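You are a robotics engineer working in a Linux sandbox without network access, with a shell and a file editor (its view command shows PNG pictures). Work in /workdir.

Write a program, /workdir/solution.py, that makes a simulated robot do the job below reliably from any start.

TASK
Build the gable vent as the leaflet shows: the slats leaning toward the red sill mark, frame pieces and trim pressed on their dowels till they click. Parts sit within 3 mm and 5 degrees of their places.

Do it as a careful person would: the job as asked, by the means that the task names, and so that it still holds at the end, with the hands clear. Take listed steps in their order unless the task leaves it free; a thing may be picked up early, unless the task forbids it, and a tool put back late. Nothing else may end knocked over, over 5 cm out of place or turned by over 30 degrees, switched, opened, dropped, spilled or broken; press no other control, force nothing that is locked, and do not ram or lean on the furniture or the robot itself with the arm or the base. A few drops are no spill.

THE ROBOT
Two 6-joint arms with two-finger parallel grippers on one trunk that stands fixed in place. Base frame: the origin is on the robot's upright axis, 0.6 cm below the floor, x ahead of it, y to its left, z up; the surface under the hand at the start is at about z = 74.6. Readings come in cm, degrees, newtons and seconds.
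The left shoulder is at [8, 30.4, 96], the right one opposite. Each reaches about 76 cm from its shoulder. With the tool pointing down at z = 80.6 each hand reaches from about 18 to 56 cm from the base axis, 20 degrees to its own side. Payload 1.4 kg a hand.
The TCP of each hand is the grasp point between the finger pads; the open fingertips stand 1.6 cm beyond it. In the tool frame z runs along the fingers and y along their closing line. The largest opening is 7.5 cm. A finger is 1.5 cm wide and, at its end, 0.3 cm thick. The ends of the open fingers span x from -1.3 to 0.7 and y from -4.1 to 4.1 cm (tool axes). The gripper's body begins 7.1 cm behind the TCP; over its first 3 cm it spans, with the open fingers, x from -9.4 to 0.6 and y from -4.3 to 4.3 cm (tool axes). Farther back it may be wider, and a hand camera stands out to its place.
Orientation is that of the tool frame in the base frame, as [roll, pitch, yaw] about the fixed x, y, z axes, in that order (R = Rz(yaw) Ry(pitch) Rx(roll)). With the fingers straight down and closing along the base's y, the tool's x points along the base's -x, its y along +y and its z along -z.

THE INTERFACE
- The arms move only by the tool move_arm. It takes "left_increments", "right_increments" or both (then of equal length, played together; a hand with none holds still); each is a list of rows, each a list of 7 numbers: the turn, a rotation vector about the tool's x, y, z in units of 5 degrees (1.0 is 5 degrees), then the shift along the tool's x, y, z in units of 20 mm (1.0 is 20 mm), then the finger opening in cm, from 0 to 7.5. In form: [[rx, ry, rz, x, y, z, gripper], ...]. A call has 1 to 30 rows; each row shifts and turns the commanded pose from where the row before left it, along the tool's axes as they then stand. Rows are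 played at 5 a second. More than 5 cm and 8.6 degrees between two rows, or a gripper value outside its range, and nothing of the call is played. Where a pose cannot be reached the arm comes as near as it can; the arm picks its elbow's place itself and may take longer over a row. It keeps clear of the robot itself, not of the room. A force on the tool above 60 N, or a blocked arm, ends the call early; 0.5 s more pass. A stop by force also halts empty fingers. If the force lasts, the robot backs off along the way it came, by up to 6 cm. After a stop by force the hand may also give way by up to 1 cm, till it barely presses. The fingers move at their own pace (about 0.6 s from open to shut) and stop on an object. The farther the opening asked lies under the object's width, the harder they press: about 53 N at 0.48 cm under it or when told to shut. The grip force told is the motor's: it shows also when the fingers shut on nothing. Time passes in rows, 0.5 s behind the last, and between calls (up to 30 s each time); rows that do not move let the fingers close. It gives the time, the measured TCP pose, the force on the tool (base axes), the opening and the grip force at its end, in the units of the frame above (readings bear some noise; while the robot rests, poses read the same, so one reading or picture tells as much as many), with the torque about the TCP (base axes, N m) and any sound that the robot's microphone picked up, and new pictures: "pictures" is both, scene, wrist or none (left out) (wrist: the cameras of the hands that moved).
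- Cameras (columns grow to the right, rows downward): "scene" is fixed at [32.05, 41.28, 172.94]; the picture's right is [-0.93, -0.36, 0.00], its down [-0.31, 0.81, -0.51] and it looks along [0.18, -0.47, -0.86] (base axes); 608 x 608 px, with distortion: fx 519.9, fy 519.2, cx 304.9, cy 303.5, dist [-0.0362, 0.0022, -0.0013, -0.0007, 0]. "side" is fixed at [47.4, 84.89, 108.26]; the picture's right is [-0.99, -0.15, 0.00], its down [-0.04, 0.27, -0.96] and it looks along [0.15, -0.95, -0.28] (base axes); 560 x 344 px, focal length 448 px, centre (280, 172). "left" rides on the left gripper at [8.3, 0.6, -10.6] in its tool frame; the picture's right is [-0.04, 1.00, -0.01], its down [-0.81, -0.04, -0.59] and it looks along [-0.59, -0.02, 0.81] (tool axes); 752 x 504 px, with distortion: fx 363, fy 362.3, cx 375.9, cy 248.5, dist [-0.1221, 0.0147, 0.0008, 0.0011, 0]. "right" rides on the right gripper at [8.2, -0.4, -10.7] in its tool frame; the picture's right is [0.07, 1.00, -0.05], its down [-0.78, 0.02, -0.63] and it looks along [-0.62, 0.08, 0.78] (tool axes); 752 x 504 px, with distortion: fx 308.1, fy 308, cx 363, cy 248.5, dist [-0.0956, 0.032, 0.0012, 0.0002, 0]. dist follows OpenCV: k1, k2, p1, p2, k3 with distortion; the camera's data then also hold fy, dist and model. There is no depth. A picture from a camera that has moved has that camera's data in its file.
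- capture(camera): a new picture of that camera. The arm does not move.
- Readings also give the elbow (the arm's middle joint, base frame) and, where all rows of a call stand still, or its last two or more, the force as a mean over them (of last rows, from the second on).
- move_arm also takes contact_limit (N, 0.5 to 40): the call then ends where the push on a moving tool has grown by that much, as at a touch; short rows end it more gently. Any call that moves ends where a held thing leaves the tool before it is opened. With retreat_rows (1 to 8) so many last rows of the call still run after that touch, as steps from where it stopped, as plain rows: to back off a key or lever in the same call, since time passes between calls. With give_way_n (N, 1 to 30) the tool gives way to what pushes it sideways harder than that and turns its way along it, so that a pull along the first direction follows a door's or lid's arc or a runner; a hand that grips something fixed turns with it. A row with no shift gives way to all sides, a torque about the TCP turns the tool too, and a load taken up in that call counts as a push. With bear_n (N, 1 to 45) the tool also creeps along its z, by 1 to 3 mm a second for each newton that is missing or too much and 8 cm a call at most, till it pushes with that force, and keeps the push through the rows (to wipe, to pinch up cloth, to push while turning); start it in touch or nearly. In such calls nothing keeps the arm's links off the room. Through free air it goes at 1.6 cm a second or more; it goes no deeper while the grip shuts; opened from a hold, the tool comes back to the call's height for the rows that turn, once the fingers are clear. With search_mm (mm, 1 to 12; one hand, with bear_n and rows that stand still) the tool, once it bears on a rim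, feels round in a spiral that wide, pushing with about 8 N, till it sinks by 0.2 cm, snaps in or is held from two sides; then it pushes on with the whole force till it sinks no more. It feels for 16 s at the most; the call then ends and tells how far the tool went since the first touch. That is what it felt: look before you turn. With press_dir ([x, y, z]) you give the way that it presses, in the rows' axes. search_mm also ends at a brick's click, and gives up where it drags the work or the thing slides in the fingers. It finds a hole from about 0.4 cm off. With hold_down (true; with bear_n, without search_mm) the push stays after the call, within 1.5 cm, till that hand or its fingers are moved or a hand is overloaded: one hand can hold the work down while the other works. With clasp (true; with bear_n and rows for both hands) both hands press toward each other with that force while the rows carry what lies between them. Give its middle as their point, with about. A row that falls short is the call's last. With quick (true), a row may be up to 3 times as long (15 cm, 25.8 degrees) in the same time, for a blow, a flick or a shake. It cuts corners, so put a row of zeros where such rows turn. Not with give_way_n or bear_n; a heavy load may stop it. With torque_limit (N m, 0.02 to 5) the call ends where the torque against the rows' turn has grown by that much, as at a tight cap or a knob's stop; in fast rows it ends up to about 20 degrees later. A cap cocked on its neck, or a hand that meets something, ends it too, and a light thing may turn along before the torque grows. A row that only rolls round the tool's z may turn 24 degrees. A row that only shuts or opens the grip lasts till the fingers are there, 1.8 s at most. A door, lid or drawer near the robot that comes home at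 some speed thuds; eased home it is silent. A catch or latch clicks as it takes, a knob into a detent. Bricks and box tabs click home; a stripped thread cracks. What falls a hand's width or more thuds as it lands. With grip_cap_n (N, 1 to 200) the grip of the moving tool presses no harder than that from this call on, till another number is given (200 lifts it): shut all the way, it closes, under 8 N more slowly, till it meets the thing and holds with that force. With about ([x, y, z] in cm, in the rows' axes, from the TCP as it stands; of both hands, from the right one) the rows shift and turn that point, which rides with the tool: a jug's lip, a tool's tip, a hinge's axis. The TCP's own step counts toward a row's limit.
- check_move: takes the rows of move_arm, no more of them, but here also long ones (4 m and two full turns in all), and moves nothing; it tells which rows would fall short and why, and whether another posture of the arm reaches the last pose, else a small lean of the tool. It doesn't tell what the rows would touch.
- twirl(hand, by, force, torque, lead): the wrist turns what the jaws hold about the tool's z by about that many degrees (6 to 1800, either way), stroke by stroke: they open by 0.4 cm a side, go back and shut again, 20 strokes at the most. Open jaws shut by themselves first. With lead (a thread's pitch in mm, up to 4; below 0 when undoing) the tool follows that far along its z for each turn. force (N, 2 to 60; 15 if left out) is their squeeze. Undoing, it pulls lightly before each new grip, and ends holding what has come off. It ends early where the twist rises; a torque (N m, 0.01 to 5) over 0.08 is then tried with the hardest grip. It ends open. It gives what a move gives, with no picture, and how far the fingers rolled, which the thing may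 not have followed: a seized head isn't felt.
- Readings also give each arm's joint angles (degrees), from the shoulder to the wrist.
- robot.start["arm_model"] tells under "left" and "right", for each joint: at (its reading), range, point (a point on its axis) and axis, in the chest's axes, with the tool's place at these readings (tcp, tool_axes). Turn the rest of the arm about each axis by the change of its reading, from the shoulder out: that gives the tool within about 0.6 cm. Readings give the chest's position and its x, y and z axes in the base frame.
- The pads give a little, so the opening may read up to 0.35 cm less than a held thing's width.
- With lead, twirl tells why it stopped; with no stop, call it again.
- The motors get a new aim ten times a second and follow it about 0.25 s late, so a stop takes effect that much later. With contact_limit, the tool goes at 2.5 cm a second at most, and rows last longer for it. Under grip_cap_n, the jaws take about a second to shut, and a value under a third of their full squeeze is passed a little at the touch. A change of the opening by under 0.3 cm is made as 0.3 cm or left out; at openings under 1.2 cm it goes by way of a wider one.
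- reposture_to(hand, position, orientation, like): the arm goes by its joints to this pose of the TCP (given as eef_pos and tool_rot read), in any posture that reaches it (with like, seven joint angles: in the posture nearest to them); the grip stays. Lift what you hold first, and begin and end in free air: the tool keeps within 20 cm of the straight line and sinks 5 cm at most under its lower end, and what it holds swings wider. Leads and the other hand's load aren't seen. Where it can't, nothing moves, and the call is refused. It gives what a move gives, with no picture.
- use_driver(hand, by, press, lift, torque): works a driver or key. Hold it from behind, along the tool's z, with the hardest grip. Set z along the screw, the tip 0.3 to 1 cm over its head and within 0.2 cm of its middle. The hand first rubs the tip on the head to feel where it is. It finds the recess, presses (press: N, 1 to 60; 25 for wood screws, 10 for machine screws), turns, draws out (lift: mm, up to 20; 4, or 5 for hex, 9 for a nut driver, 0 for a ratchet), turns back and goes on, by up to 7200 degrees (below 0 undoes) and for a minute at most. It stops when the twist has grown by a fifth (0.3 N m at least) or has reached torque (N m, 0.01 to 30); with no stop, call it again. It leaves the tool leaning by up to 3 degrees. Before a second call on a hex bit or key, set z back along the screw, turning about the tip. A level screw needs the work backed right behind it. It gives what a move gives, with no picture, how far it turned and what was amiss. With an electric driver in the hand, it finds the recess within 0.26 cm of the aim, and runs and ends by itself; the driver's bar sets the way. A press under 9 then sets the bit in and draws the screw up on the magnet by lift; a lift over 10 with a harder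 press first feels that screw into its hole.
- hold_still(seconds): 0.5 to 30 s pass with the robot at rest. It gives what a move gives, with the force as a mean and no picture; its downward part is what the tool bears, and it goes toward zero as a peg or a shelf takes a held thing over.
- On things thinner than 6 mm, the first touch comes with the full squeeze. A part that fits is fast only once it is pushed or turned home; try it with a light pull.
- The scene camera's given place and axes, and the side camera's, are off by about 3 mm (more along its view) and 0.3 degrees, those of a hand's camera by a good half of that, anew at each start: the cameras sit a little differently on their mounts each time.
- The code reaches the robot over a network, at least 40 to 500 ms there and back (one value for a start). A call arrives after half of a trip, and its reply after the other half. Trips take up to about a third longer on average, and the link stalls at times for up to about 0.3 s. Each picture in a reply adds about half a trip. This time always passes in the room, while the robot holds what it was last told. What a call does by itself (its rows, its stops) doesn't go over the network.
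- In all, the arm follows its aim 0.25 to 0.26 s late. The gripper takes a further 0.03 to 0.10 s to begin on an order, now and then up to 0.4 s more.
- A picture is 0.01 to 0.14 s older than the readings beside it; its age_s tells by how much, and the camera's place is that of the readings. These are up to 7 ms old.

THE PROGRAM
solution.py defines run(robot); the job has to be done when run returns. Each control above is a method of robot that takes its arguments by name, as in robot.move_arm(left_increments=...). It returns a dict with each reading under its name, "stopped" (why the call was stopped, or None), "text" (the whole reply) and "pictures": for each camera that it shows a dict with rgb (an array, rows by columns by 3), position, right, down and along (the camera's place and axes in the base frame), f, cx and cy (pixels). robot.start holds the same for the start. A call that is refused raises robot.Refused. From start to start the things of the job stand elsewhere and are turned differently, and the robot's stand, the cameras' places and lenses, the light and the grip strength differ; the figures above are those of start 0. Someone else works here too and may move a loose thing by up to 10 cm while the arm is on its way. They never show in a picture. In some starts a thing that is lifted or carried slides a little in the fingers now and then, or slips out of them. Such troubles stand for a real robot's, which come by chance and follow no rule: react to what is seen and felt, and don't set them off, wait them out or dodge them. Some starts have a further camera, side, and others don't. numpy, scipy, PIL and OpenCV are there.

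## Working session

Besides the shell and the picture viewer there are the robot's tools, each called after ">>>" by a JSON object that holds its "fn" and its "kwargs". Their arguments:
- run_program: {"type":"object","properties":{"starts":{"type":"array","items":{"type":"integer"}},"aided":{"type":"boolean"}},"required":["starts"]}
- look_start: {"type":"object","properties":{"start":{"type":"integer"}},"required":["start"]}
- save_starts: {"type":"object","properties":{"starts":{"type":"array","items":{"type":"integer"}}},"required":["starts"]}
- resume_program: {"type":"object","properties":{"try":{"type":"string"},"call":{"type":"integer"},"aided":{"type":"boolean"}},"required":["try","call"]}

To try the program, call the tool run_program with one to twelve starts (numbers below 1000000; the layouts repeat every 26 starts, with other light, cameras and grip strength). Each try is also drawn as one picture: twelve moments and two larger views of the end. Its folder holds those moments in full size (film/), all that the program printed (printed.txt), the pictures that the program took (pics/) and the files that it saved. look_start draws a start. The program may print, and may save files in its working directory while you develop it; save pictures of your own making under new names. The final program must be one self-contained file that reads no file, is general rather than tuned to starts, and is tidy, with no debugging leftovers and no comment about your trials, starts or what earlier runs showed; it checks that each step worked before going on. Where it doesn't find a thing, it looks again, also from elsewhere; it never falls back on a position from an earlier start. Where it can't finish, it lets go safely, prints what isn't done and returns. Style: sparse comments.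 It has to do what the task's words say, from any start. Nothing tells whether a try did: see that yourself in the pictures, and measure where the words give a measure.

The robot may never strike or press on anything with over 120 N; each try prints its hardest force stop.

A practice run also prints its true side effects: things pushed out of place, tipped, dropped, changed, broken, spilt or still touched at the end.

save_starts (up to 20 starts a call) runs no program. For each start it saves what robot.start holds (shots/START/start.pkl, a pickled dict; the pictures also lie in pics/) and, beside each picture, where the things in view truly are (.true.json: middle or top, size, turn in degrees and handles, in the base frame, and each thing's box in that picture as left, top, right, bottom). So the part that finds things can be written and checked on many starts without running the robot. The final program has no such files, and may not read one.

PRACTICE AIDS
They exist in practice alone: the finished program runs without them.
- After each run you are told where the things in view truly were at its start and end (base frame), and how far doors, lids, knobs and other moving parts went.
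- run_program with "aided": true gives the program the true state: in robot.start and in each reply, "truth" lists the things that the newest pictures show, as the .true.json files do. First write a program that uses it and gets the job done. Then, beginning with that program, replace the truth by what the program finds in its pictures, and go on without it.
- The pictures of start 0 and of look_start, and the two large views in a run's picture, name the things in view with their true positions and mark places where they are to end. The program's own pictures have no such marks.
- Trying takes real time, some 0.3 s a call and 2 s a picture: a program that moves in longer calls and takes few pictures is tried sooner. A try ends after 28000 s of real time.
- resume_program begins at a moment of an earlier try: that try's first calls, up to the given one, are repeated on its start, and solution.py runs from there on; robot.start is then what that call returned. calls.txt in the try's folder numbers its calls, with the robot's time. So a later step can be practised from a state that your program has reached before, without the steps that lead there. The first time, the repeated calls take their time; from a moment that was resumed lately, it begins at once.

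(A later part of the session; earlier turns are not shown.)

>>> {"fn": "run_program", "kwargs": {"starts": [405,416,419,421,423,424,425,427,430,433]}}

```text
start 405: the program ran to its end; ended at 1483 s after 882 calls; force stops 0; side effects: none; picture: runs/047_start405/film.png
truly, at the start (base frame, cm): screened back frame middle [61.4, -8.8, 75.8], turned 179.0 degrees; cedar slat middle [41.0, -36.1, 78.2], turned 92.0 degrees; cedar slat middle [44.8, -36.0, 78.2], turned 92.0 degrees; cedar slat middle [48.5, -35.9, 78.2], turned 92.0 degrees; cedar slat middle [52.2, -37.7, 78.2], turned 91.0 degrees; cedar slat middle [56.0, -35.7, 78.2], turned 92.0 degrees; left jamb middle [49.4, 12.5, 78.6], turned -89.0 degrees; right jamb middle [50.1, 20.4, 78.6], turned 96.0 degrees; frame rail middle [61.4, -33.9, 78.6], turned 102.0 degrees; frame rail middle [68.9, -33.8, 78.6], turned -104.0 degrees; long trim middle [58.7, 37.5, 76.4], turned -68.0 degrees; long trim middle [47.1, 27.2, 76.4], turned -93.0 degrees; short trim middle [48.1, -49.9, 76.4], turned 179.0 degrees; short trim middle [71.5, -49.1, 76.3], turned 162.0 degrees; jamb board middle [51.5, 24.8, 77.2], turned -90.0 degrees; slat board middle [54.7, -40.5, 77.2], turned -89.0 degrees
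truly, at the end (base frame, cm): screened back frame middle [43.4, -10.2, 75.8], turned 179.0 degrees; cedar slat middle [43.1, -18.7, 78.2], turned 178.0 degrees; cedar slat middle [43.4, -14.5, 78.2], turned 178.0 degrees; cedar slat middle [43.5, -10.2, 78.2], turned 178.0 degrees; cedar slat middle [43.5, -6.0, 78.2], turned 178.0 degrees; cedar slat middle [43.6, -1.8, 78.2], turned 178.0 degrees; left jamb middle [51.8, -10.4, 78.9], turned 179.0 degrees; right jamb middle [35.0, -10.0, 78.9], turned 179.0 degrees; frame rail middle [43.1, -22.5, 78.9], turned -1.0 degrees; frame rail middle [43.7, 2.1, 78.9], turned 178.0 degrees; long trim middle [52.1, -10.4, 81.6], turned 178.0 degrees; long trim middle [34.7, -10.0, 81.6], turned 178.0 degrees; short trim middle [43.1, -22.5, 81.6], turned 179.0 degrees; short trim middle [43.7, 2.1, 81.6], turned -2.0 degrees; slat board middle [54.8, -40.5, 77.2], turned -89.0 degrees; jamb board middle [51.5, 24.8, 77.2], turned -90.0 degrees
the fingers didn't get round the left jamb
The vent is built.

start 416: the program ran to its end; ended at 1271 s after 768 calls; force stops 0; side effects: none; picture: runs/047_start416/film.png
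truly, at the start (base frame, cm): screened back frame middle [58.8, -15.2, 75.6], turned -94.0 degrees; cedar slat middle [32.6, -37.8, 77.9], turned 98.0 degrees; cedar slat middle [36.8, -36.8, 77.9], turned 90.0 degrees; cedar slat middle [40.3, -36.8, 77.9], turned 90.0 degrees; cedar slat middle [43.9, -36.8, 77.9], turned 90.0 degrees; cedar slat middle [47.4, -36.8, 77.9], turned 90.0 degrees; left jamb middle [47.8, 17.9, 78.2], turned 84.0 degrees; right jamb middle [51.5, 8.0, 78.2], turned -102.0 degrees; frame rail middle [51.9, -36.8, 78.2], turned -99.0 degrees; frame rail middle [58.8, -35.8, 78.2], turned 82.0 degrees; long trim middle [55.6, 30.6, 76.1], turned -91.0 degrees; long trim middle [49.3, 24.3, 76.1], turned 82.0 degrees; short trim middle [34.7, -50.7, 76.1], turned 12.0 degrees; short trim middle [61.3, -52.7, 76.1], turned 104.0 degrees; slat board middle [46.1, -41.3, 76.9], turned -90.0 degrees; jamb board middle [48.6, 20.4, 76.9], turned -97.0 degrees
truly, at the end (base frame, cm): screened back frame middle [43.2, -9.2, 75.6], turned -94.0 degrees; cedar slat middle [51.2, -9.8, 77.9], turned -94.0 degrees; cedar slat middle [47.2, -9.5, 77.9], turned -94.0 degrees; cedar slat middle [43.2, -9.2, 77.9], turned -94.0 degrees; cedar slat middle [39.3, -8.9, 77.9], turned -94.0 degrees; cedar slat middle [35.3, -8.6, 77.9], turned 86.0 degrees; left jamb middle [43.8, -1.2, 78.5], turned -94.0 degrees; right jamb middle [42.6, -17.2, 78.5], turned -95.0 degrees; frame rail middle [54.8, -10.1, 78.5], turned 85.0 degrees; frame rail middle [31.6, -8.3, 78.5], turned 86.0 degrees; long trim middle [42.6, -17.5, 81.1], turned -94.0 degrees; long trim middle [43.9, -1.0, 81.1], turned 86.0 degrees; short trim middle [54.8, -10.1, 81.1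], turned -94.0 degrees; short trim middle [31.6, -8.3, 81.1], turned -95.0 degrees; slat board middle [46.1, -41.3, 76.9], turned -90.0 degrees
the rail isn't where it should be
The vent is built.

start 419: the program ran to its end; ended at 1507 s after 833 calls; force stops 0; side effects: none; picture: runs/047_start419/film.png
truly, at the start (base frame, cm): screened back frame middle [52.3, -11.6, 75.1], turned -169.0 degrees; cedar slat middle [32.8, -38.2, 77.3], turned 96.0 degrees; cedar slat middle [36.3, -37.8, 77.3], turned 96.0 degrees; cedar slat middle [39.8, -37.4, 77.3], turned 96.0 degrees; cedar slat middle [43.3, -37.1, 77.3], turned 96.0 degrees; cedar slat middle [46.8, -36.7, 77.3], turned 96.0 degrees; left jamb middle [29.5, 11.0, 75.9], turned -96.0 degrees; right jamb middle [48.2, 13.9, 75.9], turned -110.0 degrees; frame rail middle [50.6, -37.2, 77.6], turned 103.0 degrees; frame rail middle [54.8, -37.6, 77.6], turned -75.0 degrees; long trim middle [50.8, 32.5, 75.6], turned 82.0 degrees; long trim middle [46.4, 25.3, 75.6], turned 81.0 degrees; short trim middle [36.3, -53.5, 75.6], turned 113.0 degrees; short trim middle [54.0, -50.3, 75.6], turned -173.0 degrees; jamb board middle [45.7, 23.3, 76.3], turned -95.0 degrees; slat board middle [45.9, -41.3, 76.3], turned -84.0 degrees
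truly, at the end (base frame, cm): screened back frame middle [42.8, -9.2, 75.1], turned -29.0 degrees; cedar slat middle [46.6, -2.2, 77.3], turned 151.0 degrees; cedar slat middle [44.7, -5.7, 77.3], turned 151.0 degrees; cedar slat middle [42.7, -9.2, 77.3], turned 151.0 degrees; cedar slat middle [40.8, -12.7, 77.3], turned 151.0 degrees; cedar slat middle [39.0, -16.2, 77.3], turned -29.0 degrees; left jamb middle [35.8, -5.4, 77.9], turned -29.0 degrees; right jamb middle [49.7, -13.0, 77.9], turned -29.0 degrees; frame rail middle [37.2, -19.4, 77.9], turned 152.0 degrees; frame rail middle [48.3, 0.9, 77.9], turned -29.0 degrees; long trim middle [50.0, -13.2, 80.5], turned -29.0 degrees; long trim middle [35.5, -5.3, 80.5], turned 151.0 degrees; short trim middle [48.3, 0.9, 80.5], turned -28.0 degrees; short trim middle [37.2, -19.4, 80.5], turned 152.0 degrees; slat board middle [45.9, -41.3, 76.3], turned -84.0 degrees
the frame is nowhere to be seen
The vent is built.

start 421: the program ran to its end; ended at 1414 s after 844 calls; force stops 0; side effects: none; picture: runs/047_start421/film.png
truly, at the start (base frame, cm): screened back frame middle [59.4, -7.3, 75.7], turned -79.0 degrees; cedar slat middle [37.6, -29.0, 78.1], turned 73.0 degrees; cedar slat middle [41.1, -30.0, 78.1], turned 73.0 degrees; cedar slat middle [44.6, -31.1, 78.1], turned 73.0 degrees; cedar slat middle [48.1, -32.1, 78.1], turned 73.0 degrees; cedar slat middle [51.6, -33.2, 78.1], turned 73.0 degrees; left jamb middle [50.6, 13.8, 78.4], turned 88.0 degrees; right jamb middle [47.6, 21.2, 78.4], turned -103.0 degrees; frame rail middle [55.0, -33.0, 78.4], turned 73.0 degrees; frame rail middle [65.4, -26.2, 76.2], turned -146.0 degrees; long trim middle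 [51.9, 34.9, 76.3], turned 75.0 degrees; long trim middle [50.4, 28.8, 76.3], turned 80.0 degrees; short trim middle [43.2, -47.8, 76.3], turned 148.0 degrees; short trim middle [56.2, -49.3, 76.3], turned -49.0 degrees; jamb board middle [50.3, 25.3, 77.0], turned -100.0 degrees; slat board middle [49.0, -37.2, 77.0], turned -107.0 degrees
truly, at the end (base frame, cm): screened back frame middle [45.2, -7.7, 75.7], turned -100.0 degrees; cedar slat middle [53.3, -9.2, 78.1], turned 80.0 degrees; cedar slat middle [49.3, -8.5, 78.1], turned 80.0 degrees; cedar slat middle [45.2, -7.7, 78.1], turned 80.0 degrees; cedar slat middle [41.1, -6.9, 78.1], turned 80.0 degrees; cedar slat middle [37.0, -6.3, 78.1], turned -100.0 degrees; left jamb middle [46.6, 0.4, 78.7], turned -100.0 degrees; right jamb middle [43.7, -15.8, 78.7], turned -100.0 degrees; frame rail middle [57.0, -9.8, 78.7], turned 80.0 degrees; frame rail middle [33.3, -5.6, 78.7], turned 80.0 degrees; long trim middle [43.7, -16.1, 81.4], turned 80.0 degrees; long trim middle [46.7, 0.7, 81.4], turned 80.0 degrees; short trim middle [57.0, -9.8, 81.4], turned -100.0 degrees; short trim middle [33.3, -5.6, 81.4], turned 80.0 degrees; slat board middle [49.0, -37.2, 77.0], turned -107.0 degrees; jamb board middle [50.3, 25.3, 77.0], turned -100.0 degrees
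the frame has moved
The vent is built.

start 423: the program ran to its end; ended at 1170 s after 715 calls; force stops 0; side effects: none; picture: runs/047_start423/film.png
truly, at the start (base frame, cm): screened back frame middle [64.0, -12.7, 74.9], turned 1.0 degrees; cedar slat middle [35.5, -37.9, 77.3], turned 80.0 degrees; cedar slat middle [39.2, -38.5, 77.3], turned 81.0 degrees; cedar slat middle [43.0, -39.0, 77.3], turned 81.0 degrees; cedar slat middle [46.7, -39.6, 77.3], turned 81.0 degrees; cedar slat middle [50.4, -40.2, 77.3], turned 81.0 degrees; left jamb middle [50.6, 15.5, 77.6], turned 87.0 degrees; right jamb middle [53.3, 8.4, 77.6], turned -89.0 degrees; frame rail middle [53.8, -39.2, 77.6], turned 77.0 degrees; frame rail middle [60.8, -40.9, 77.6], turned -87.0 degrees; long trim middle [47.9, 29.6, 75.4], turned -87.0 degrees; long trim middle [52.1, 22.2, 75.4], turned 87.0 degrees; short trim middle [34.5, -52.4, 75.4], turned -176.0 degrees; short trim middle [52.0, -56.4, 75.4], turned 170.0 degrees; jamb board middle [53.6, 19.6, 76.2], turned -90.0 degrees; slat board middle [48.3, -44.7, 76.2], turned -99.0 degrees
truly, at the end (base frame, cm): screened back frame middle [42.0, -11.7, 74.9], turned -7.0 degrees; cedar slat middle [43.0, -3.2, 77.3], turned 173.0 degrees; cedar slat middle [42.6, -7.4, 77.3], turned 173.0 degrees; cedar slat middle [42.0, -11.6, 77.3], turned -7.0 degrees; cedar slat middle [41.4, -15.9, 77.3], turned -7.0 degrees; cedar slat middle [41.0, -20.1, 77.3], turned -7.0 degrees; left jamb middle [33.5, -10.7, 78.0], turned -7.0 degrees; right jamb middle [50.4, -12.6, 78.0], turned -7.0 degrees; frame rail middle [43.4, 0.6, 78.0], turned 173.0 degrees; frame rail middle [40.6, -24.0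, 78.0], turned 173.0 degrees; long trim middle [50.7, -12.7, 80.7], turned 173.0 degrees; long trim middle [33.2, -10.7, 80.7], turned -7.0 degrees; short trim middle [43.4, 0.6, 80.7], turned 173.0 degrees; short trim middle [40.6, -24.0, 80.7], turned 173.0 degrees; slat board middle [48.3, -44.7, 76.2], turned -99.0 degrees
The vent is built.

start 424: the program ran to its end; ended at 1455 s after 724 calls; force stops 0; side effects: none; picture: runs/047_start424/film.png
truly, at the start (base frame, cm): screened back frame middle [58.8, -9.8, 75.8], turned -97.0 degrees; cedar slat middle [28.3, -33.1, 78.2], turned 90.0 degrees; cedar slat middle [32.1, -33.1, 78.2], turned 90.0 degrees; cedar slat middle [35.9, -33.2, 78.2], turned 90.0 degrees; cedar slat middle [39.6, -33.2, 78.2], turned 90.0 degrees; cedar slat middle [43.4, -33.2, 78.2], turned 90.0 degrees; left jamb middle [48.7, 15.3, 78.6], turned -82.0 degrees; right jamb middle [48.4, 23.0, 78.6], turned -85.0 degrees; frame rail middle [59.3, -33.4, 77.7], turned 90.0 degrees; frame rail middle [51.2, -32.6, 76.6], turned 59.0 degrees; long trim middle [48.6, 36.0, 76.4], turned 93.0 degrees; long trim middle [48.3, 29.4, 76.4], turned -86.0 degrees; short trim middle [35.2, -51.2, 76.4], turned 29.0 degrees; short trim middle [46.3, -48.3, 76.4], turned -96.0 degrees; slat board middle [42.0, -38.0, 77.2], turned -90.0 degrees; jamb board middle [49.7, 25.3, 77.2], turned -87.0 degrees
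truly, at the end (base frame, cm): screened back frame middle [43.4, -8.7, 75.8], turned -97.0 degrees; cedar slat middle [51.9, -9.7, 78.3], turned -97.0 degrees; cedar slat middle [47.6, -9.3, 78.3], turned -97.0 degrees; cedar slat middle [43.4, -8.7, 78.3], turned -97.0 degrees; cedar slat middle [39.2, -8.0, 78.3], turned -97.0 degrees; cedar slat middle [35.0, -7.5, 78.3], turned 83.0 degrees; left jamb middle [44.5, -0.2, 78.9], turned -97.0 degrees; right jamb middle [42.3, -17.1, 78.9], turned -97.0 degrees; frame rail middle [55.7, -10.2, 78.9], turned -97.0 degrees; frame rail middle [31.1, -7.1, 78.9], turned 83.0 degrees; long trim middle [44.5, 0.1, 81.6], turned 83.0 degrees; long trim middle [42.3, -17.4, 81.6], turned -97.0 degrees; short trim middle [55.7, -10.2, 81.6], turned 83.0 degrees; short trim middle [31.1, -7.1, 81.6], turned -97.0 degrees; slat board middle [41.9, -38.0, 77.2], turned -90.0 degrees
The vent is built.

start 425: the program ran to its end; ended at 1323 s after 822 calls; force stops 0; side effects: none; picture: runs/047_start425/film.png
truly, at the start (base frame, cm): screened back frame middle [54.2, 0.6, 75.1], turned -87.0 degrees; cedar slat middle [33.3, -26.0, 77.5], turned 84.0 degrees; cedar slat middle [36.9, -26.3, 77.5], turned 84.0 degrees; cedar slat middle [40.6, -26.7, 77.5], turned -96.0 degrees; cedar slat middle [44.0, -29.6, 77.5], turned 84.0 degrees; cedar slat middle [47.9, -27.5, 77.5], turned 84.0 degrees; left jamb middle [42.6, 26.5, 77.8], turned 83.0 degrees; right jamb middle [37.2, 19.5, 77.8], turned -90.0 degrees; frame rail middle [51.8, -28.9, 77.8], turned 96.0 degrees; frame rail middle [58.9, -18.6, 75.6], turned -148.0 degrees; long trim middle [43.2, 41.7, 75.6], turned 68.0 degrees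; long trim middle [42.6, 32.1, 75.6], turned 81.0 degrees; short trim middle [37.2, -42.8, 75.6], turned 97.0 degrees; short trim middle [51.1, -44.0, 75.6], turned 83.0 degrees; jamb board middle [44.5, 29.0, 76.4], turned -91.0 degrees; slat board middle [46.1, -32.0, 76.4], turned -96.0 degrees
truly, at the end (base frame, cm): screened back frame middle [42.4, -2.0, 75.1], turned -109.0 degrees; cedar slat middle [50.4, -4.7, 77.5], turned 71.0 degrees; cedar slat middle [46.4, -3.3, 77.5], turned 71.0 degrees; cedar slat middle [42.4, -2.0, 77.5], turned -109.0 degrees; cedar slat middle [38.5, -0.6, 77.5], turned 71.0 degrees; cedar slat middle [34.5, 0.7, 77.5], turned -109.0 degrees; left jamb middle [45.1, 5.9, 78.1], turned -109.0 degrees; right jamb middle [39.8, -9.9, 78.1], turned -109.0 degrees; frame rail middle [53.9, -5.9, 78.1], turned 72.0 degrees; frame rail middle [30.9, 1.9, 78.1], turned 72.0 degrees; long trim middle [45.2, 6.2, 80.8], turned 71.0 degrees; long trim middle [39.7, -10.2, 80.8], turned 72.0 degrees; short trim middle [53.9, -5.9, 80.8], turned -108.0 degrees; short trim middle [30.9, 1.9, 80.8], turned 72.0 degrees; slat board middle [46.1, -32.0, 76.4], turned -96.0 degrees; jamb board middle [44.5, 29.0, 76.4], turned -91.0 degrees
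The vent is built.

start 427: the program ran to its end; ended at 1251 s after 751 calls; force stops 0; side effects: none; picture: runs/047_start427/film.png
truly, at the start (base frame, cm): screened back frame middle [62.5, -3.8, 75.5], turned -68.0 degrees; cedar slat middle [35.6, -30.3, 77.7], turned 81.0 degrees; cedar slat middle [39.0, -30.9, 77.7], turned 81.0 degrees; cedar slat middle [42.5, -31.5, 77.7], turned 81.0 degrees; cedar slat middle [46.0, -32.1, 77.7], turned 80.0 degrees; cedar slat middle [48.5, -33.5, 77.7], turned 73.0 degrees; left jamb middle [49.2, 26.1, 78.1], turned -82.0 degrees; right jamb middle [50.6, 18.8, 78.1], turned 92.0 degrees; frame rail middle [52.1, -34.0, 78.1], turned 80.0 degrees; frame rail middle [63.8, -21.6, 75.3], turned 14.0 degrees; long trim middle [52.0, 43.0, 76.0], turned 110.0 degrees; long trim middle [47.4, 32.7, 76.0], turned 98.0 degrees; short trim middle [36.1, -45.8, 76.0], turned -104.0 degrees; short trim middle [58.0, -50.4, 76.0], turned 142.0 degrees; slat board middle [47.5, -36.8, 76.7], turned -99.0 degrees; jamb board middle [48.0, 29.7, 76.7], turned -77.0 degrees
truly, at the end (base frame, cm): screened back frame middle [39.2, -3.5, 75.5], turned -18.0 degrees; cedar slat middle [41.7, 4.2, 77.8], turned -18.0 degrees; cedar slat middle [40.4, 0.4, 77.8], turned -18.0 degrees; cedar slat middle [39.2, -3.4, 77.8], turned -18.0 degrees; cedar slat middle [38.0, -7.3, 77.8], turned -18.0 degrees; cedar slat middle [36.8, -11.1, 77.8], turned 162.0 degrees; left jamb middle [31.5, -1.0, 78.4], turned -18.0 degrees; right jamb middle [46.8, -5.9, 78.4], turned -18.0 degrees; frame rail middle [42.7, 7.6, 78.4], turned -18.0 degrees; frame rail middle [35.6, -14.5, 78.4], turned 162.0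 degrees; long trim middle [47.0, -6.0, 80.9], turned -18.0 degrees; long trim middle [31.3, -0.9, 80.9], turned -18.0 degrees; short trim middle [42.7, 7.6, 80.9], turned 163.0 degrees; short trim middle [35.6, -14.5, 80.9], turned 162.0 degrees; slat board middle [47.3, -36.9, 76.7], turned -99.0 degrees; jamb board middle [48.0, 29.7, 76.7], turned -77.0 degrees
the frame isn't where it should be
The vent is built.

start 430: the program ran to its end; ended at 1418 s after 735 calls; force stops 0; side effects: none; picture: runs/047_start430/film.png
truly, at the start (base frame, cm): screened back frame middle [60.4, -1.7, 75.9], turned -77.0 degrees; cedar slat middle [37.1, -25.0, 78.2], turned 79.0 degrees; cedar slat middle [40.6, -25.7, 78.2], turned 79.0 degrees; cedar slat middle [44.0, -26.4, 78.2], turned 79.0 degrees; cedar slat middle [47.5, -27.1, 78.2], turned 79.0 degrees; cedar slat middle [50.7, -29.0, 78.2], turned 79.0 degrees; left jamb middle [45.6, 24.5, 78.5], turned -76.0 degrees; right jamb middle [47.5, 18.4, 78.5], turned 102.0 degrees; frame rail middle [55.9, -31.2, 78.5], turned 81.0 degrees; frame rail middle [63.3, -22.8, 76.6], turned -18.0 degrees; long trim middle [44.6, 37.1, 76.4], turned 98.0 degrees; long trim middle [46.1, 31.1, 76.4], turned 100.0 degrees; short trim middle [39.5, -40.1, 76.4], turned 134.0 degrees; short trim middle [60.7, -43.7, 76.4], turned 140.0 degrees; jamb board middle [46.5, 27.1, 77.2], turned -82.0 degrees; slat board middle [48.8, -31.9, 77.2], turned -101.0 degrees
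truly, at the end (base frame, cm): screened back frame middle [42.8, -3.6, 75.9], turned -106.0 degrees; cedar slat middle [50.6, -5.8, 78.2], turned 74.0 degrees; cedar slat middle [46.7, -4.8, 78.2], turned 74.0 degrees; cedar slat middle [42.8, -3.6, 78.2], turned 74.0 degrees; cedar slat middle [38.9, -2.6, 78.2], turned 74.0 degrees; cedar slat middle [35.1, -1.4, 78.2], turned -106.0 degrees; left jamb middle [45.0, 4.1, 78.8], turned -106.0 degrees; right jamb middle [40.6, -11.4, 78.8], turned -106.0 degrees; frame rail middle [54.0, -6.8, 78.8], turned 74.0 degrees; frame rail middle [31.5, -0.4, 78.8], turned -106.0 degrees; long trim middle [40.5, -11.6, 81.4], turned 74.0 degrees; long trim middle [45.1, 4.4, 81.4], turned 74.0 degrees; short trim middle [54.0, -6.8, 81.4], turned -106.0 degrees; short trim middle [31.5, -0.4, 81.4], turned -106.0 degrees; jamb board middle [46.5, 27.1, 77.2], turned -82.0 degrees; slat board middle [48.9, -31.9, 77.2], turned -101.0 degrees
The vent is built.

start 433: the program ran to its end; ended at 1564 s after 809 calls; force stops 0; side effects: none; picture: runs/047_start433/film.png
truly, at the start (base frame, cm): screened back frame middle [61.1, -3.0, 74.1], turned -97.0 degrees; cedar slat middle [39.6, -28.0, 76.4], turned 84.0 degrees; cedar slat middle [43.3, -25.8, 76.4], turned 85.0 degrees; cedar slat middle [46.9, -26.1, 76.4], turned 85.0 degrees; cedar slat middle [50.4, -26.5, 76.4], turned 85.0 degrees; cedar slat middle [53.9, -26.8, 76.4], turned 85.0 degrees; left jamb middle [49.2, 23.9, 76.7], turned 96.0 degrees; right jamb middle [47.8, 16.5, 76.7], turned 101.0 degrees; frame rail middle [57.2, -28.3, 76.7], turned 80.0 degrees; frame rail middle [63.3, -21.6, 74.8], turned -89.0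 degrees; long trim middle [49.9, 34.9, 74.6], turned 99.0 degrees; long trim middle [48.6, 28.6, 74.6], turned 96.0 degrees; short trim middle [44.8, -44.5, 74.4], turned 130.0 degrees; short trim middle [62.6, -44.2, 74.6], turned -84.0 degrees; slat board middle [52.2, -31.1, 75.3], turned -95.0 degrees; jamb board middle [49.4, 25.3, 75.3], turned -84.0 degrees
truly, at the end (base frame, cm): screened back frame middle [42.9, -5.0, 74.1], turned -96.0 degrees; cedar slat middle [50.9, -5.7, 76.4], turned 84.0 degrees; cedar slat middle [46.9, -5.3, 76.4], turned 84.0 degrees; cedar slat middle [42.9, -5.0, 76.4], turned -96.0 degrees; cedar slat middle [38.9, -4.6, 76.4], turned -96.0 degrees; cedar slat middle [34.9, -4.2, 76.4], turned -96.0 degrees; left jamb middle [43.7, 3.0, 77.0], turned -96.0 degrees; right jamb middle [42.1, -13.0, 77.0], turned -96.0 degrees; frame rail middle [54.5, -6.2, 77.0], turned 84.0 degrees; frame rail middle [31.3, -3.8, 77.0], turned 84.0 degrees; long trim middle [42.0, -13.3, 79.6], turned 84.0 degrees; long trim middle [43.7, 3.3, 79.6], turned 84.0 degrees; short trim middle [54.5, -6.2, 79.6], turned -96.0 degrees; short trim middle [31.3, -3.8, 79.6], turned -96.0 degrees
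The vent is built.
```

```bash
cd /workdir; for d in runs/047_*; do echo "== $d: $(cat $d/printed.txt | cut -c1-90 | tr '\n' '|')"; done
```

```text
== runs/047_start405: the fingers didn't get round the left jamb|The vent is built.|
== runs/047_start416: the rail isn't where it should be|The vent is built.|
== runs/047_start419: the frame is nowhere to be seen|The vent is built.|
== runs/047_start421: the frame has moved|The vent is built.|
== runs/047_start423: The vent is built.|
== runs/047_start424: The vent is built.|
== runs/047_start425: The vent is built.|
== runs/047_start427: the frame isn't where it should be|The vent is built.|
== runs/047_start430: The vent is built.|
== runs/047_start433: The vent is built.|
```

View /workdir/runs/047_start419/film.png

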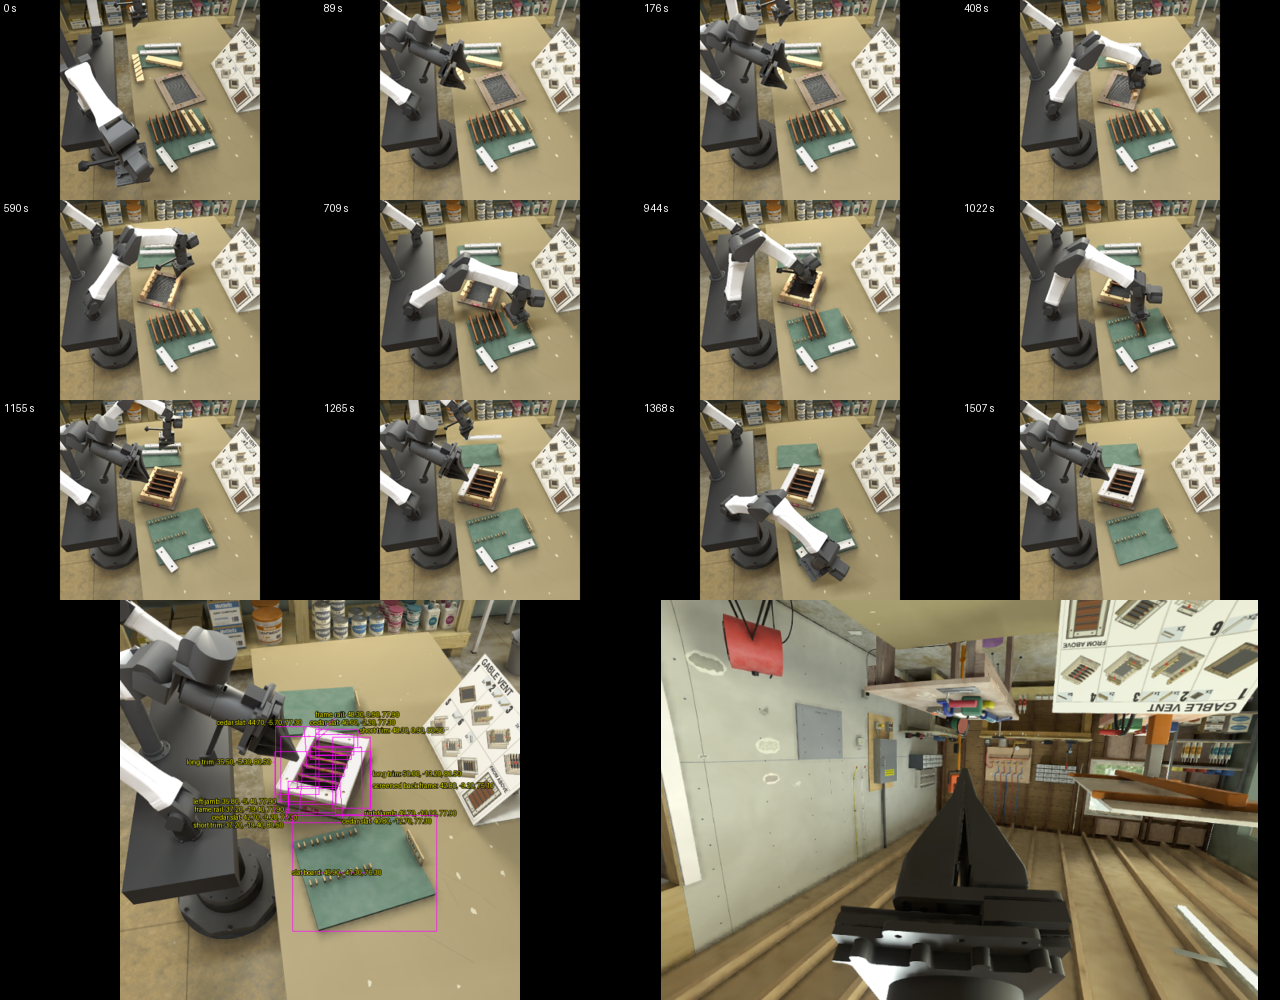

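```bash
cd /workdir && ls runs/047_start419 runs/047_start419/film; head -c 600 runs/047_start419/calls.txt; sed -n 150,180p src/b_shapes.py; sed -n 1,14p src/b_shapes.py
```

```text
runs/047_start419:
calls.txt
film
film.png
pics
printed.txt
solution.py

runs/047_start419/film:
00_0s.png
01_89s.png
02_176s.png
03_408s.png
04_590s.png
05_709s.png
06_944s.png
07_1022s.png
08_1155s.png
09_1265s.png
10_1368s.png
11_1507s.png
1 3.1 s move_arm
2 6.8 s move_arm
3 8.1 s hold_still
4 8.3 s capture
5 10.3 s move_arm
6 12.2 s move_arm
7 13.4 s hold_still
8 13.6 s capture
9 15.8 s move_arm
10 17.7 s move_arm
11 18.9 s hold_still
12 19.1 s capture
13 21.5 s move_arm
14 23.3 s move_arm
15 24.5 s hold_still
16 24.7 s capture
17 27.1 s move_arm
18 29.1 s move_arm
19 36.0 s move_arm
20 37.2 s hold_still
21 37.5 s capture
22 44.5 s move_arm
23 45.7 s move_arm
24 51.1 s move_arm
25 52.3 s hold_still
26 52.5 s capture
27 58.4 s move_arm
28 60.9 s move_arm
29 62.8 s move_arm
30 68.8 s move_arm
31 70.0 s hold_still
32 70.3 s captur

class Seat:
    """A part's place on the frame, whose sill is at -y."""

    def __init__(self, name, kind, place, attitude=np.eye(4)):
        self.name, self.kind, self.place, self.attitude, self.part = name, kind, np.array(place), attitude, None

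    def local(self, size):
        return shift(self.place * size) @ self.attitude


def leaflet():
    low, high = FRAME[2] + JAMB[2], FRAME[2] + 2 * JAMB[2] + LONG_TRIM[2]
    across, sides, ends = turn("z", 90), (("left", -1), ("right", 1)), (("head", 1), ("sill", -1))
    return [*(Seat(f"{n} jamb", f"{n} jamb", (k * (JAMB_DOWEL[0] - JAMB_INSET), 0, low)) for n, k in sides),
            *(Seat(f"{n} rail", "rail", (0, k * RAIL_DOWEL[1], low), across) for n, k in ends),
            *(Seat(f"slat {k + 3}", "slat", (0, k * SLOT_PITCH, low), turn("x", LEAN) @ across) for k in range(2, -3, -1)),
            *(Seat(f"{n} trim", "long trim", (k * JAMB_DOWEL[0], 0, high)) for n, k in sides),
            *(Seat(f"{n} trim", "short trim", (0, k * RAIL_DOWEL[1], high), across) for n, k in ends)]


class Thing:
    def __init__(self, kind, shape, pose):
        self.kind, self.shape, self.pose = kind, shape, pose

    @property
    def middle(self):
        return self.pose[:3, 3]

    def at(self, pose):
# ---------------------------------------------------------------- the kit, at its nominal size

FRAME, WINDOW, WINDOW_DEPTH = (10.99, 14.0, 0.555), (6.95, 10.61), 0.82
SILL_MARK = (2.335, 12.845, 13.81)
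JAMB, RAIL, SLAT = (1.12, 12.625, 2.325), (0.928, 6.854, 2.325), (0.36, 7.36, 2.5)
LONG_TRIM, SHORT_TRIM, BEAD = (1.86, 13.56, 0.725), (1.86, 6.395, 0.725), (0.37, 0.25)
BOARD, SIGN = (12.61, 14.95, 0.374), (4.62, 0.24, 1.95)
JAMB_DOWEL, RAIL_DOWEL, JAMB_INSET = (8.32, 9.37), (4.21, 11.71), 0.288
DOWEL_RADIUS, DOWEL_HEIGHT, DOWEL_CHAMFER, HOLE_RADIUS = 0.35, 1.0, 0.12, 0.384
SLOT_PITCH, SLOT_DEPTH, SLOT_HALF, SLOT_FLARE, LEAN = 4.024, 0.58, 0.503, 0.178, 35.0
KIT = {"frame": 1, "board": 2, "left jamb": 1, "right jamb": 1, "rail": 2, "slat": 5, "long trim": 2, "short trim": 2}
CORNERS = grid((-1, 1), (-1, 1), (-1, 1))
```

```bash
cd /workdir && cat src/f_finding.py; ls runs/047_start419/pics | head -40 | tr '\n' ' '; grep -n '"frame"' src/b_shapes.py; sed -n 60,90p src/b_shapes.py; cat pv
```

```text
# ---------------------------------------------------------------- finding what has no place yet

WORK_AREA = np.array([(15, -75), (81, 75)])
BEARINGS = 24
FLAT = ("frame", "board")
HALF_TURNS = np.array([np.eye(4), *(turn(axis, 180) for axis in "zxy")])


class Clues:
    """A picture's straight edges, and coarse maps of where an edge has a material on one side."""

    def __init__(self, view):
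        self.view, self.material, self.layers, self.unexplained = view, None, None, np.ones_like(view.blocked)
        colour = view.rgb * view.gain @ OPPONENT.T
        colour = np.dstack([np.sqrt(colour[..., 0]) * 16, 128 + colour[..., 1:] * 4e4 / view.light[..., None]])
        finder = cv2.createLineSegmentDetector(cv2.LSD_REFINE_STD, 0.6)
        found = [finder.detect(layer)[0] for layer in cv2.split(np.clip(colour, 0, 255).astype(np.uint8))]
        ends = np.vstack([np.zeros((0, 2, 2)), *(f.reshape(-1, 2, 2) for f in found if f is not None)])
        self.ends = ends[(norm(ends[:, 1] - ends[:, 0]) > 22) & view.free(ends.mean(1))]
        a = np.radians(np.arange(BEARINGS) * 360 / BEARINGS)
        self.ways, self.edges = np.c_[np.cos(a), np.sin(a)].astype(np.float32), []
        gx, gy = (cv2.resize(np.float32(g), None, fx=0.5, fy=0.5, interpolation=cv2.INTER_AREA) for g in view.slopes)
        xx, xy, yy = ((u * v).sum(-1) for u, v in ((gx, gx), (gx, gy), (gy, gy)))
        for c, s in self.ways[:BEARINGS // 2]:
            across = abs(c * c * xx + 2 * c * s * xy + s * s * yy)
            clear = np.maximum(np.sqrt(across) - 2.5 * np.sqrt(abs(xx + yy - across)) - 1.2 * view.grain, 0)
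            self.edges.append(np.uint8(255 * clear / (clear + 0.01 * view.light[::2, ::2])))

    def map(self, material):
        if material != self.material:
            like, layers = np.float32(likeness(material, np.float32(self.view.rgb * self.view.gain))), []
            for way, edges in zip(self.ways, 2 * self.edges):
                inner, outer = (cv2.warpAffine(like, np.c_[2 * np.eye(2), 0.5 + step * way], edges.shape[::-1],
                                               flags=cv2.WARP_INVERSE_MAP | cv2.INTER_LINEAR) for step in (2.5, -4))
                # Lines that are printed on the leaflet have white on both sides.
                layer = cv2.dilate(np.uint8(edges * inner * (1 - 0.7 * outer * (material == "white"))), np.ones((3, 3)))
                layers.append(cv2.blur(layer, (3, 3)))
            self.material, self.layers = material, np.array(layers)
        return self.layers

    def explain(self, things):
        self.unexplained[:] = 1
        for thing in things:
            for uv in self.view.project(outline(self.view, thing, [t for t in things if t is not thing], 2)[0]):
                cv2.circle(self.unexplained, np.rint(uv).astype(int).tolist(), 3, 0, -1)

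    def support(self, material, uv, inward):
        u, v = np.moveaxis(np.clip(uv, 0, self.view.size - 1).astype(int), -1, 0)
        bearing = np.rint(heading(inward) * BEARINGS / 360).astype(int) % BEARINGS
        return self.map(material)[bearing, v // 2, u // 2] * self.unexplained[v, u] / 255

    def rays(self, material):
        """Rays to both ends of the edges that no known thing explains; seen from above, the material is on their right."""
        view, ends = self.view, np.vstack([self.ends, self.ends[:, ::-1]])
        run = ends[:, 1] - ends[:, 0]
        spots = ends[:, :1] + np.linspace(0.1, 0.9, 9)[:, None] * run[:, None]
        like = view.likeness(material, spots + 2.5 * unit(run[:, None, ::-1] * (-1, 1))).mean(1)
        return view.rays(ends[(like > 0.5) & (lookup(self.unexplained, spots).mean(1) > 0.4)])


def at_height(view, rays, height):
    return view.eye + rays * ((height - view.eye[2]) / np.minimum(rays[..., 2], -0.05))[..., None]


def along_edges(ends, length, step):
    """Poses with y along each edge, at every place where a longer edge of this length could have its middle."""
    run, middle = ends[:, 1] - ends[:, 0], ends.mean(1)
    inside = ((middle[:, :2] > WORK_AREA[0]) & (middle[:, :2] < WORK_AREA[1])).all(1)
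    shifts = np.arange(-30, 31) * step
    i, k = np.nonzero((inside & (norm(run) > length / 4))[:, None] & (abs(shifts) < (length - norm(run)[:, None]) / 2 + step))
    poses, y = shift(middle[i] + unit(run[i]) * shifts[k, None]), unit(run[i])
    x = unit(np.cross(y, Z))
    poses[:, :3, :3] = np.stack([x, y, np.cross(x, y)], -1)
    return poses


class Finder:
    def __init__(self, world, views):
        self.world, self.views, self.clues = world, views, [Clues(view) for view in views]

    def level_guesses(self, material, half, heights, attitudes):
        poses = []
        for clues in self.clues:
            rays = clues.rays(material)
            for attitude, height in itertools.product(attitudes, heights):
                w, l, h = abs(attitude[:3, :3] @ half)
                edges = along_edges(at_height(clues.view, rays, self.world.table + height + 2 * h), 2 * l, 0.6)
                poses.append(edges @ shift((w, 0, -h)) @ attitude)
        return np.concatenate(poses)

    def slanted_guesses(self, material, half):
        heights = self.world.table + grid(*[np.arange(0, 12, 0.4)] * 2)
        lines, merits = [], []

        def merit_of(ends):
            run, merit, seen = ends[:, :, 1] - ends[:, :, 0], 0, 0.5
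            for other in (c for c in self.clues if c is not clues):
                uv = other.view.project(ends[:, :, :1] + np.linspace(0.1, 0.9, 5)[:, None] * run[:, :, None])
                side, free = (uv[:, :, -1:] - uv[:, :, :1])[..., ::-1] * (-1, 1), other.view.free(uv)
                merit = merit + np.maximum(*((other.support(material, uv, k * side) * free).mean(-1) for k in (-1, 1)))
                seen = seen + free.mean(-1)
            return merit / seen * np.sqrt(norm(run)) * (norm(run) < 2 * half[1] + 0.5) * (abs(unit(run)[..., 2]) < 0.75)

        for clues in self.clues:
            ends = at_height(clues.view, clues.rays(material)[:, None], heights)
            merit = in_batches(merit_of, ends, 20)
            best = np.argsort(-merit, 1)[:, :3]
            lines += list(np.take_along_axis(ends, best[..., None, None], 1).reshape(-1, 2, 3))
            merits += list(np.take_along_axis(merit, best, 1).ravel())
        edges = along_edges(np.reshape(lines, (-1, 2, 3))[np.argsort(merits)[-150:]], 2 * half[1], 0.8)
        rolls = turn("y", np.arange(0, 360, 15))[:, None] @ shift(half * [(1, 0, -1), (-1, 0, -1)])
        poses = (edges[:, None] @ rolls.reshape(-1, 4, 4)).reshape(-1, 4, 4)
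        return poses[poses[:, 2, 3] - abs(poses[:, 2, :3]) @ half > self.world.table - 0.5][-80000:]

    def rank(self, material, half, poses, things):
        """Orders poses of a box by how well the pictures bear it out."""
        def colour_match(some):
            core, like, seen = apply(some, grid((-0.6, 0.6), (-0.85, -0.3, 0.3, 0.85), [0]) * half), 0, 0.3
            for view in self.views:
                uv = view.project(core)
                like, seen = like + (view.likeness(material, uv) * view.free(uv)).mean(1), seen + view.free(uv).mean(1)
            for thing in things:
                like = like * (box_distance(apply(inv(thing.pose), core), thing.shape.boxes[:1]).min(1) > -0.1)
            return like / seen

        def edge_match(some):
            met, total = 0, 60
            for clues, k, (s, t) in itertools.product(self.clues, range(3), grid((-1, 1), (-1, 1))):
                view, (along, u, v) = clues.view, np.roll(np.eye(3), -k, 0) * [[1], [s], [t]]
                count = int(half[k] / 1.2) + 1
                spots = (u + v + (np.arange(count)[:, None] * 2 + 1 - count) / count * along) * half
                uv = view.project(apply(some, np.vstack([spots, (u + v - along) * half, (u + v + along) * half, 0 * Z])))
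                run = uv[:, -2] - uv[:, -3]
                inward = run[:, ::-1] * (-1, 1)
                inward *= np.sign((inward * (uv[:, -1] - uv[:, 0])).sum(1, keepdims=True))
                eye = apply(inv(some), view.eye[None])[:, 0] - spots[0]
                weight = (np.maximum(eye @ u, eye @ v) > 0) * np.minimum(norm(run), 300) ** 0.7 / count
                weight = view.free(uv[:, :-3]) * weight[:, None]
                met = met + (weight * clues.support(material, uv[:, :-3], inward[:, None])).sum(1)
                total = total + weight.sum(1)
            return met / total

        like = in_batches(colour_match, poses, 5000)
        index = np.argsort(-like)[:min((like > 0.2).sum(), 40000)]
        return poses[index[np.argsort(-in_batches(edge_match, poses[index], 5000) * np.sqrt(like[index]))]]

    def guesses(self, kind, slanted):
        """Distinct likely poses, the best first."""
        world, shape = self.world, self.world.shapes[kind]
        material, half, top, things = shape.material, shape.half, 0, [b.at(b.pose) for b in world.known()]
        for clues in self.clues:
            clues.explain(things)
        if kind == "frame":
            material, half, top = "screen", np.array([*WINDOW, 0.01]) * world.size, shape.half[2]
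        if kind in FLAT:
            poses = self.level_guesses(material, half, [2 * top], turn("z", (0, 90)))
        elif slanted:
            poses = self.slanted_guesses(material, half)
        else:
            poses = self.level_guesses(material, half, (0, 2 * BOARD[2] * world.size), turn("y", (0, 90)))
        poses = self.rank(material, half, poses, things) @ shift(-top * Z)
        for distance in [0.9] * 3 + [6] * 7:
            if len(poses):
                yield poses[0]
                off = abs(apply(inv(poses[0]) @ poses, CORNERS * half)) - half
                poses = poses[abs(off).max((1, 2)) > distance]

    def judge(self, thing, looseness, **options):
        """Fits a guess; gives the evidence for it, its grade from 0 to 1, and the thing."""
        world, others = self.world, [b.at(b.pose) for b in self.world.known()]
        size_error = 0.6 * norm(world.belief.root(world.rows[:1])[0])
        errors = (0.05, 0.05, 1.5, 0.4, 0.4, 0.03, size_error) if thing.kind in FLAT else (2, 2, 1.5, 0.3, 0.3, 0.25)
        fit = Fit(self.views, [thing], others, looseness * np.diag(errors), **options)
        thing, grade = Thing(thing.kind, thing.shape.scaled(1 + fit.growth), fit.pose), fit.quality
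        for material, points, enough in thing.shape.patches:
            points = apply(thing.pose, points * thing.shape.half)
            like = np.concatenate([v.likeness(material, v.project(points))[v.sees(points, others)] for v in self.views])
            grade *= min((like.sum() + enough) / (len(like) + 1.5) / enough, 1)
        inner = apply(thing.pose, np.vstack([thing.shape.hull * (k, 0.95, k) for k in (1, 0.3)]))
        overlap = -world.clearance(inner[None], 0, others)[0, 1:].min(initial=inner[:, 2].min() - world.table)
        core = apply(thing.pose, thing.shape.hull * (0, 0.9, 0.6))
        shared = world.clearance(core[:, None], 0, [other for other in others if other.kind == thing.kind])[:, 1:] < 0.1
        grade *= ramp(overlap, 0.75, 0.25) * ramp(shared.any(1).mean(), 0.6, 0.2)
        return (grade - 0.3) * fit.count, grade, thing

    def best_way_round(self, kinds, thing):
        options, upright = [], 0.3 if self.world.edge is None else 0.08  # parts are laid out upright, but fall any way
        for kind in kinds:
            shape = thing.shape if kind == thing.kind else self.world.shapes[kind]
            for pose in thing.pose @ (HALF_TURNS[:2] if kind in FLAT else HALF_TURNS[::len(shape.flips)]):
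                evidence, grade, turned = self.judge(Thing(kind, shape, pose), 0.6, draws=400, spacing=4)
                options.append((evidence + upright * abs(evidence) * pose[2, 2], grade, turned))
        return max(options, key=lambda o: o[0])[1:]

    def find(self, kinds, least, slanted=False):
        """Gives places to the missing bodies of these kinds, which share one outline; tells whether it found any."""
        world, found = self.world, False
        while missing := [b for b in world.bodies if b.kind in kinds and b.local is None]:
            poses = [p for odd in {False, slanted} for p in self.guesses(kinds[0], odd)]
            if world.edge is not None and world.frame.local is not None:
                poses += [world.seat_pose(seat) for seat in leaflet() if seat.kind in kinds]
            options = [self.judge(missing[0].at(pose), 1, draws=600, spacing=9) for pose in poses]
            options = sorted(options, key=lambda o: -o[1] * np.sqrt(max(o[0], 1)))[:2]
            options = [self.best_way_round({b.kind for b in missing}, thing) for _, _, thing in options]
            grade, thing = max(options, key=lambda o: o[0], default=(0, None))
            if grade < least:
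                break
            body, found = next(b for b in missing if b.kind == thing.kind), True
            world.correct((world.size * (thing.shape.half[1] / body.shape.half[1] - 1), 0))
            body.put(max(thing.pose @ body.shape.flips, key=lambda T: T[2, 2]), 1, 0.7 if len(self.views) == 1 else 0.15)
            body.right_way_up = max(body.pose[2, 2], 0)
            if body.kind in FLAT:
                world.lay_flat(body)
        return found

    def table_edge(self):
        """The table's near edge: its inward normal and its distance from the robot."""
        angle, distance = grid(np.radians(np.arange(-25, 25, 0.3)), np.arange(12, 42, 0.3)).T
        lines = np.c_[np.cos(angle), np.sin(angle), distance]
        inland = np.min([lines @ (*b.middle[:2], -1) for b in self.world.known(*self.world.parts)], 0)
        lines = lines[inland >= min(10, inland.max())]
        normals = lines[:, None] * (1, 1, 0)
        points = normals * lines[:, None, 2:] + np.cross(Z, normals) * np.arange(-60, 61, 4)[:, None] + self.world.table * Z
        met, total = 0, 15
        for clues in self.clues:
            uv = clues.view.project(points)
            free = clues.view.free(uv)
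            met = met + (clues.support("any", uv, np.gradient(uv, axis=1)[..., ::-1] * (-1, 1)) * free).sum(1)
            total = total + free.sum(1)
        return lines[np.argmax(met / total)]


000_left.json 000_left.png 000_right.json 000_right.png 000_scene.json 000_scene.png 000_side.json 000_side.png 005_scene.json 005_scene.png 010_scene.json 010_scene.png 015_scene.json 015_scene.png 020_scene.json 020_scene.png 026_left.json 026_left.png 033_right.json 033_right.png 041_left.json 041_left.png 047_right.json 047_right.png 056_scene.json 056_scene.png 060_scene.json 060_scene.png 064_scene.json 064_scene.png 068_scene.json 068_scene.png 075_left.json 075_left.png 081_right.json 081_right.png 085_scene.json 085_scene.png 089_left.json 089_left.png 11:KIT = {"frame": 1, "board": 2, "left jamb": 1, "right jamb": 1, "rail": 2, "slat": 5, "long trim": 2, "short trim": 2}
147:SHAPES = {"frame": frame_shape(), "board": board_shape(), "left jamb": jamb_shape(1), "right jamb": jamb_shape(-1),
        self.hull = np.vstack([skin[(abs(skin) == 1).sum(1) > 1] * self.half, self.dowels + DOWEL_HEIGHT * Z])
        return self

    def scaled(self, size):
        shape = copy.copy(self)
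        for name in ("half", "points", "steps", "room", "boxes", "dowels", "holes", "dowel_rings", "solids", "hull"):
            setattr(shape, name, getattr(self, name) * size)
        return shape


def frame_shape():
    (w, l, t), (ww, wl), (mark, inner, outer) = FRAME, WINDOW, SILL_MARK
    s = Shape("pine", FRAME)
    s.box((0, 0, 0), FRAME)
    s.boxes = [[(0, 0, -WINDOW_DEPTH / 2), (ww, wl, t - WINDOW_DEPTH / 2)]]
    for k in (-1, 1):
        s.boxes += [[(k * (w + ww) / 2, 0, 0), ((w - ww) / 2, l, t)], [(0, k * (l + wl) / 2, 0), (ww, (l - wl) / 2, t)]]
        for a, b, out in (((k * ww, -wl), (k * ww, wl), k * X), ((-ww, k * wl), (ww, k * wl), k * Y)):
            s.edge((*a, t), (*b, t), out)
            s.edge((*a, t - WINDOW_DEPTH), (*b, t - WINDOW_DEPTH), weight=0.3)
        s.dowels += [(k * x, j * y, t) for x, y in (JAMB_DOWEL, RAIL_DOWEL) for j in (-1, 1)]
        s.edge((k * mark, -inner, t), (k * mark, -outer, t), k * X, weight=2)
    s.edge((-mark, -inner, t), (mark, -inner, t), Y, weight=2)
    s.patches = [("screen", grid(np.linspace(-0.8, 0.8, 4) * ww, np.linspace(-0.85, 0.85, 6) * wl, [0]) / FRAME, 0.7),
                 ("red", grid(np.linspace(-0.9, 0.9, 12) * mark, [-(inner + outer) / 2], [t]) / FRAME, 0.4)]
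    return s.finish()


def jamb_shape(inward):
    t, l, h = JAMB
    s = Shape("pine", JAMB)
#!/usr/bin/env python3
# ./pv RUN START cols scale [crop x0,y0,x1,y1] names... (pics of a plain run; 's:a-b' = all scene pics in a range)
import sys,glob,cv2,numpy as np,os
run,s,cols,sc,*names=sys.argv[1:];d=f'/workdir/runs/{run}_start{s}/pics/';crop=None
if ',' in names[0]: crop=list(map(int,names.pop(0).split(',')))
F=sorted(glob.glob(d+'*.png'),key=lambda f:int(os.path.basename(f).split('_')[0]));num=lambda f:int(os.path.basename(f).split('_')[0]);fs=[]
for n in names:
    if ':' in n: c,r=n.split(':');a,b=map(int,r.split('-'));fs+=[f for f in F if a<=num(f)<=b and f.split('_')[-1][0] in c and 'side' not in f]
    else: fs+=[f for f in F if num(f)==int(n)]
ims=[]
for f in fs:
    im=cv2.imread(f)
    if crop: im=im[crop[1]:crop[3],crop[0]:crop[2]]
    im=cv2.resize(im,None,fx=float(sc),fy=float(sc),interpolation=cv2.INTER_AREA if float(sc)<1 else cv2.INTER_CUBIC);cv2.putText(im,os.path.basename(f)[:-4],(3,14),0,.5,(0,255,255),1);ims.append(im)
h,w=max(i.shape[0] for i in ims),max(i.shape[1] for i in ims);c=int(cols);M=np.zeros((h*-(-len(ims)//c),w*c,3),np.uint8)
for k,i in enumerate(ims): M[k//c*h:k//c*h+i.shape[0],k%c*w:k%c*w+i.shape[1]]=i
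cv2.imwrite('/workdir/v/m.png',M);print(len(ims),M.shape)
```

```bash
cd /workdir && ./pv 047 419 3 0.7 5 10 26 33 41 47 75 81 89
```

```text
9 (1278, 1578, 3)
```

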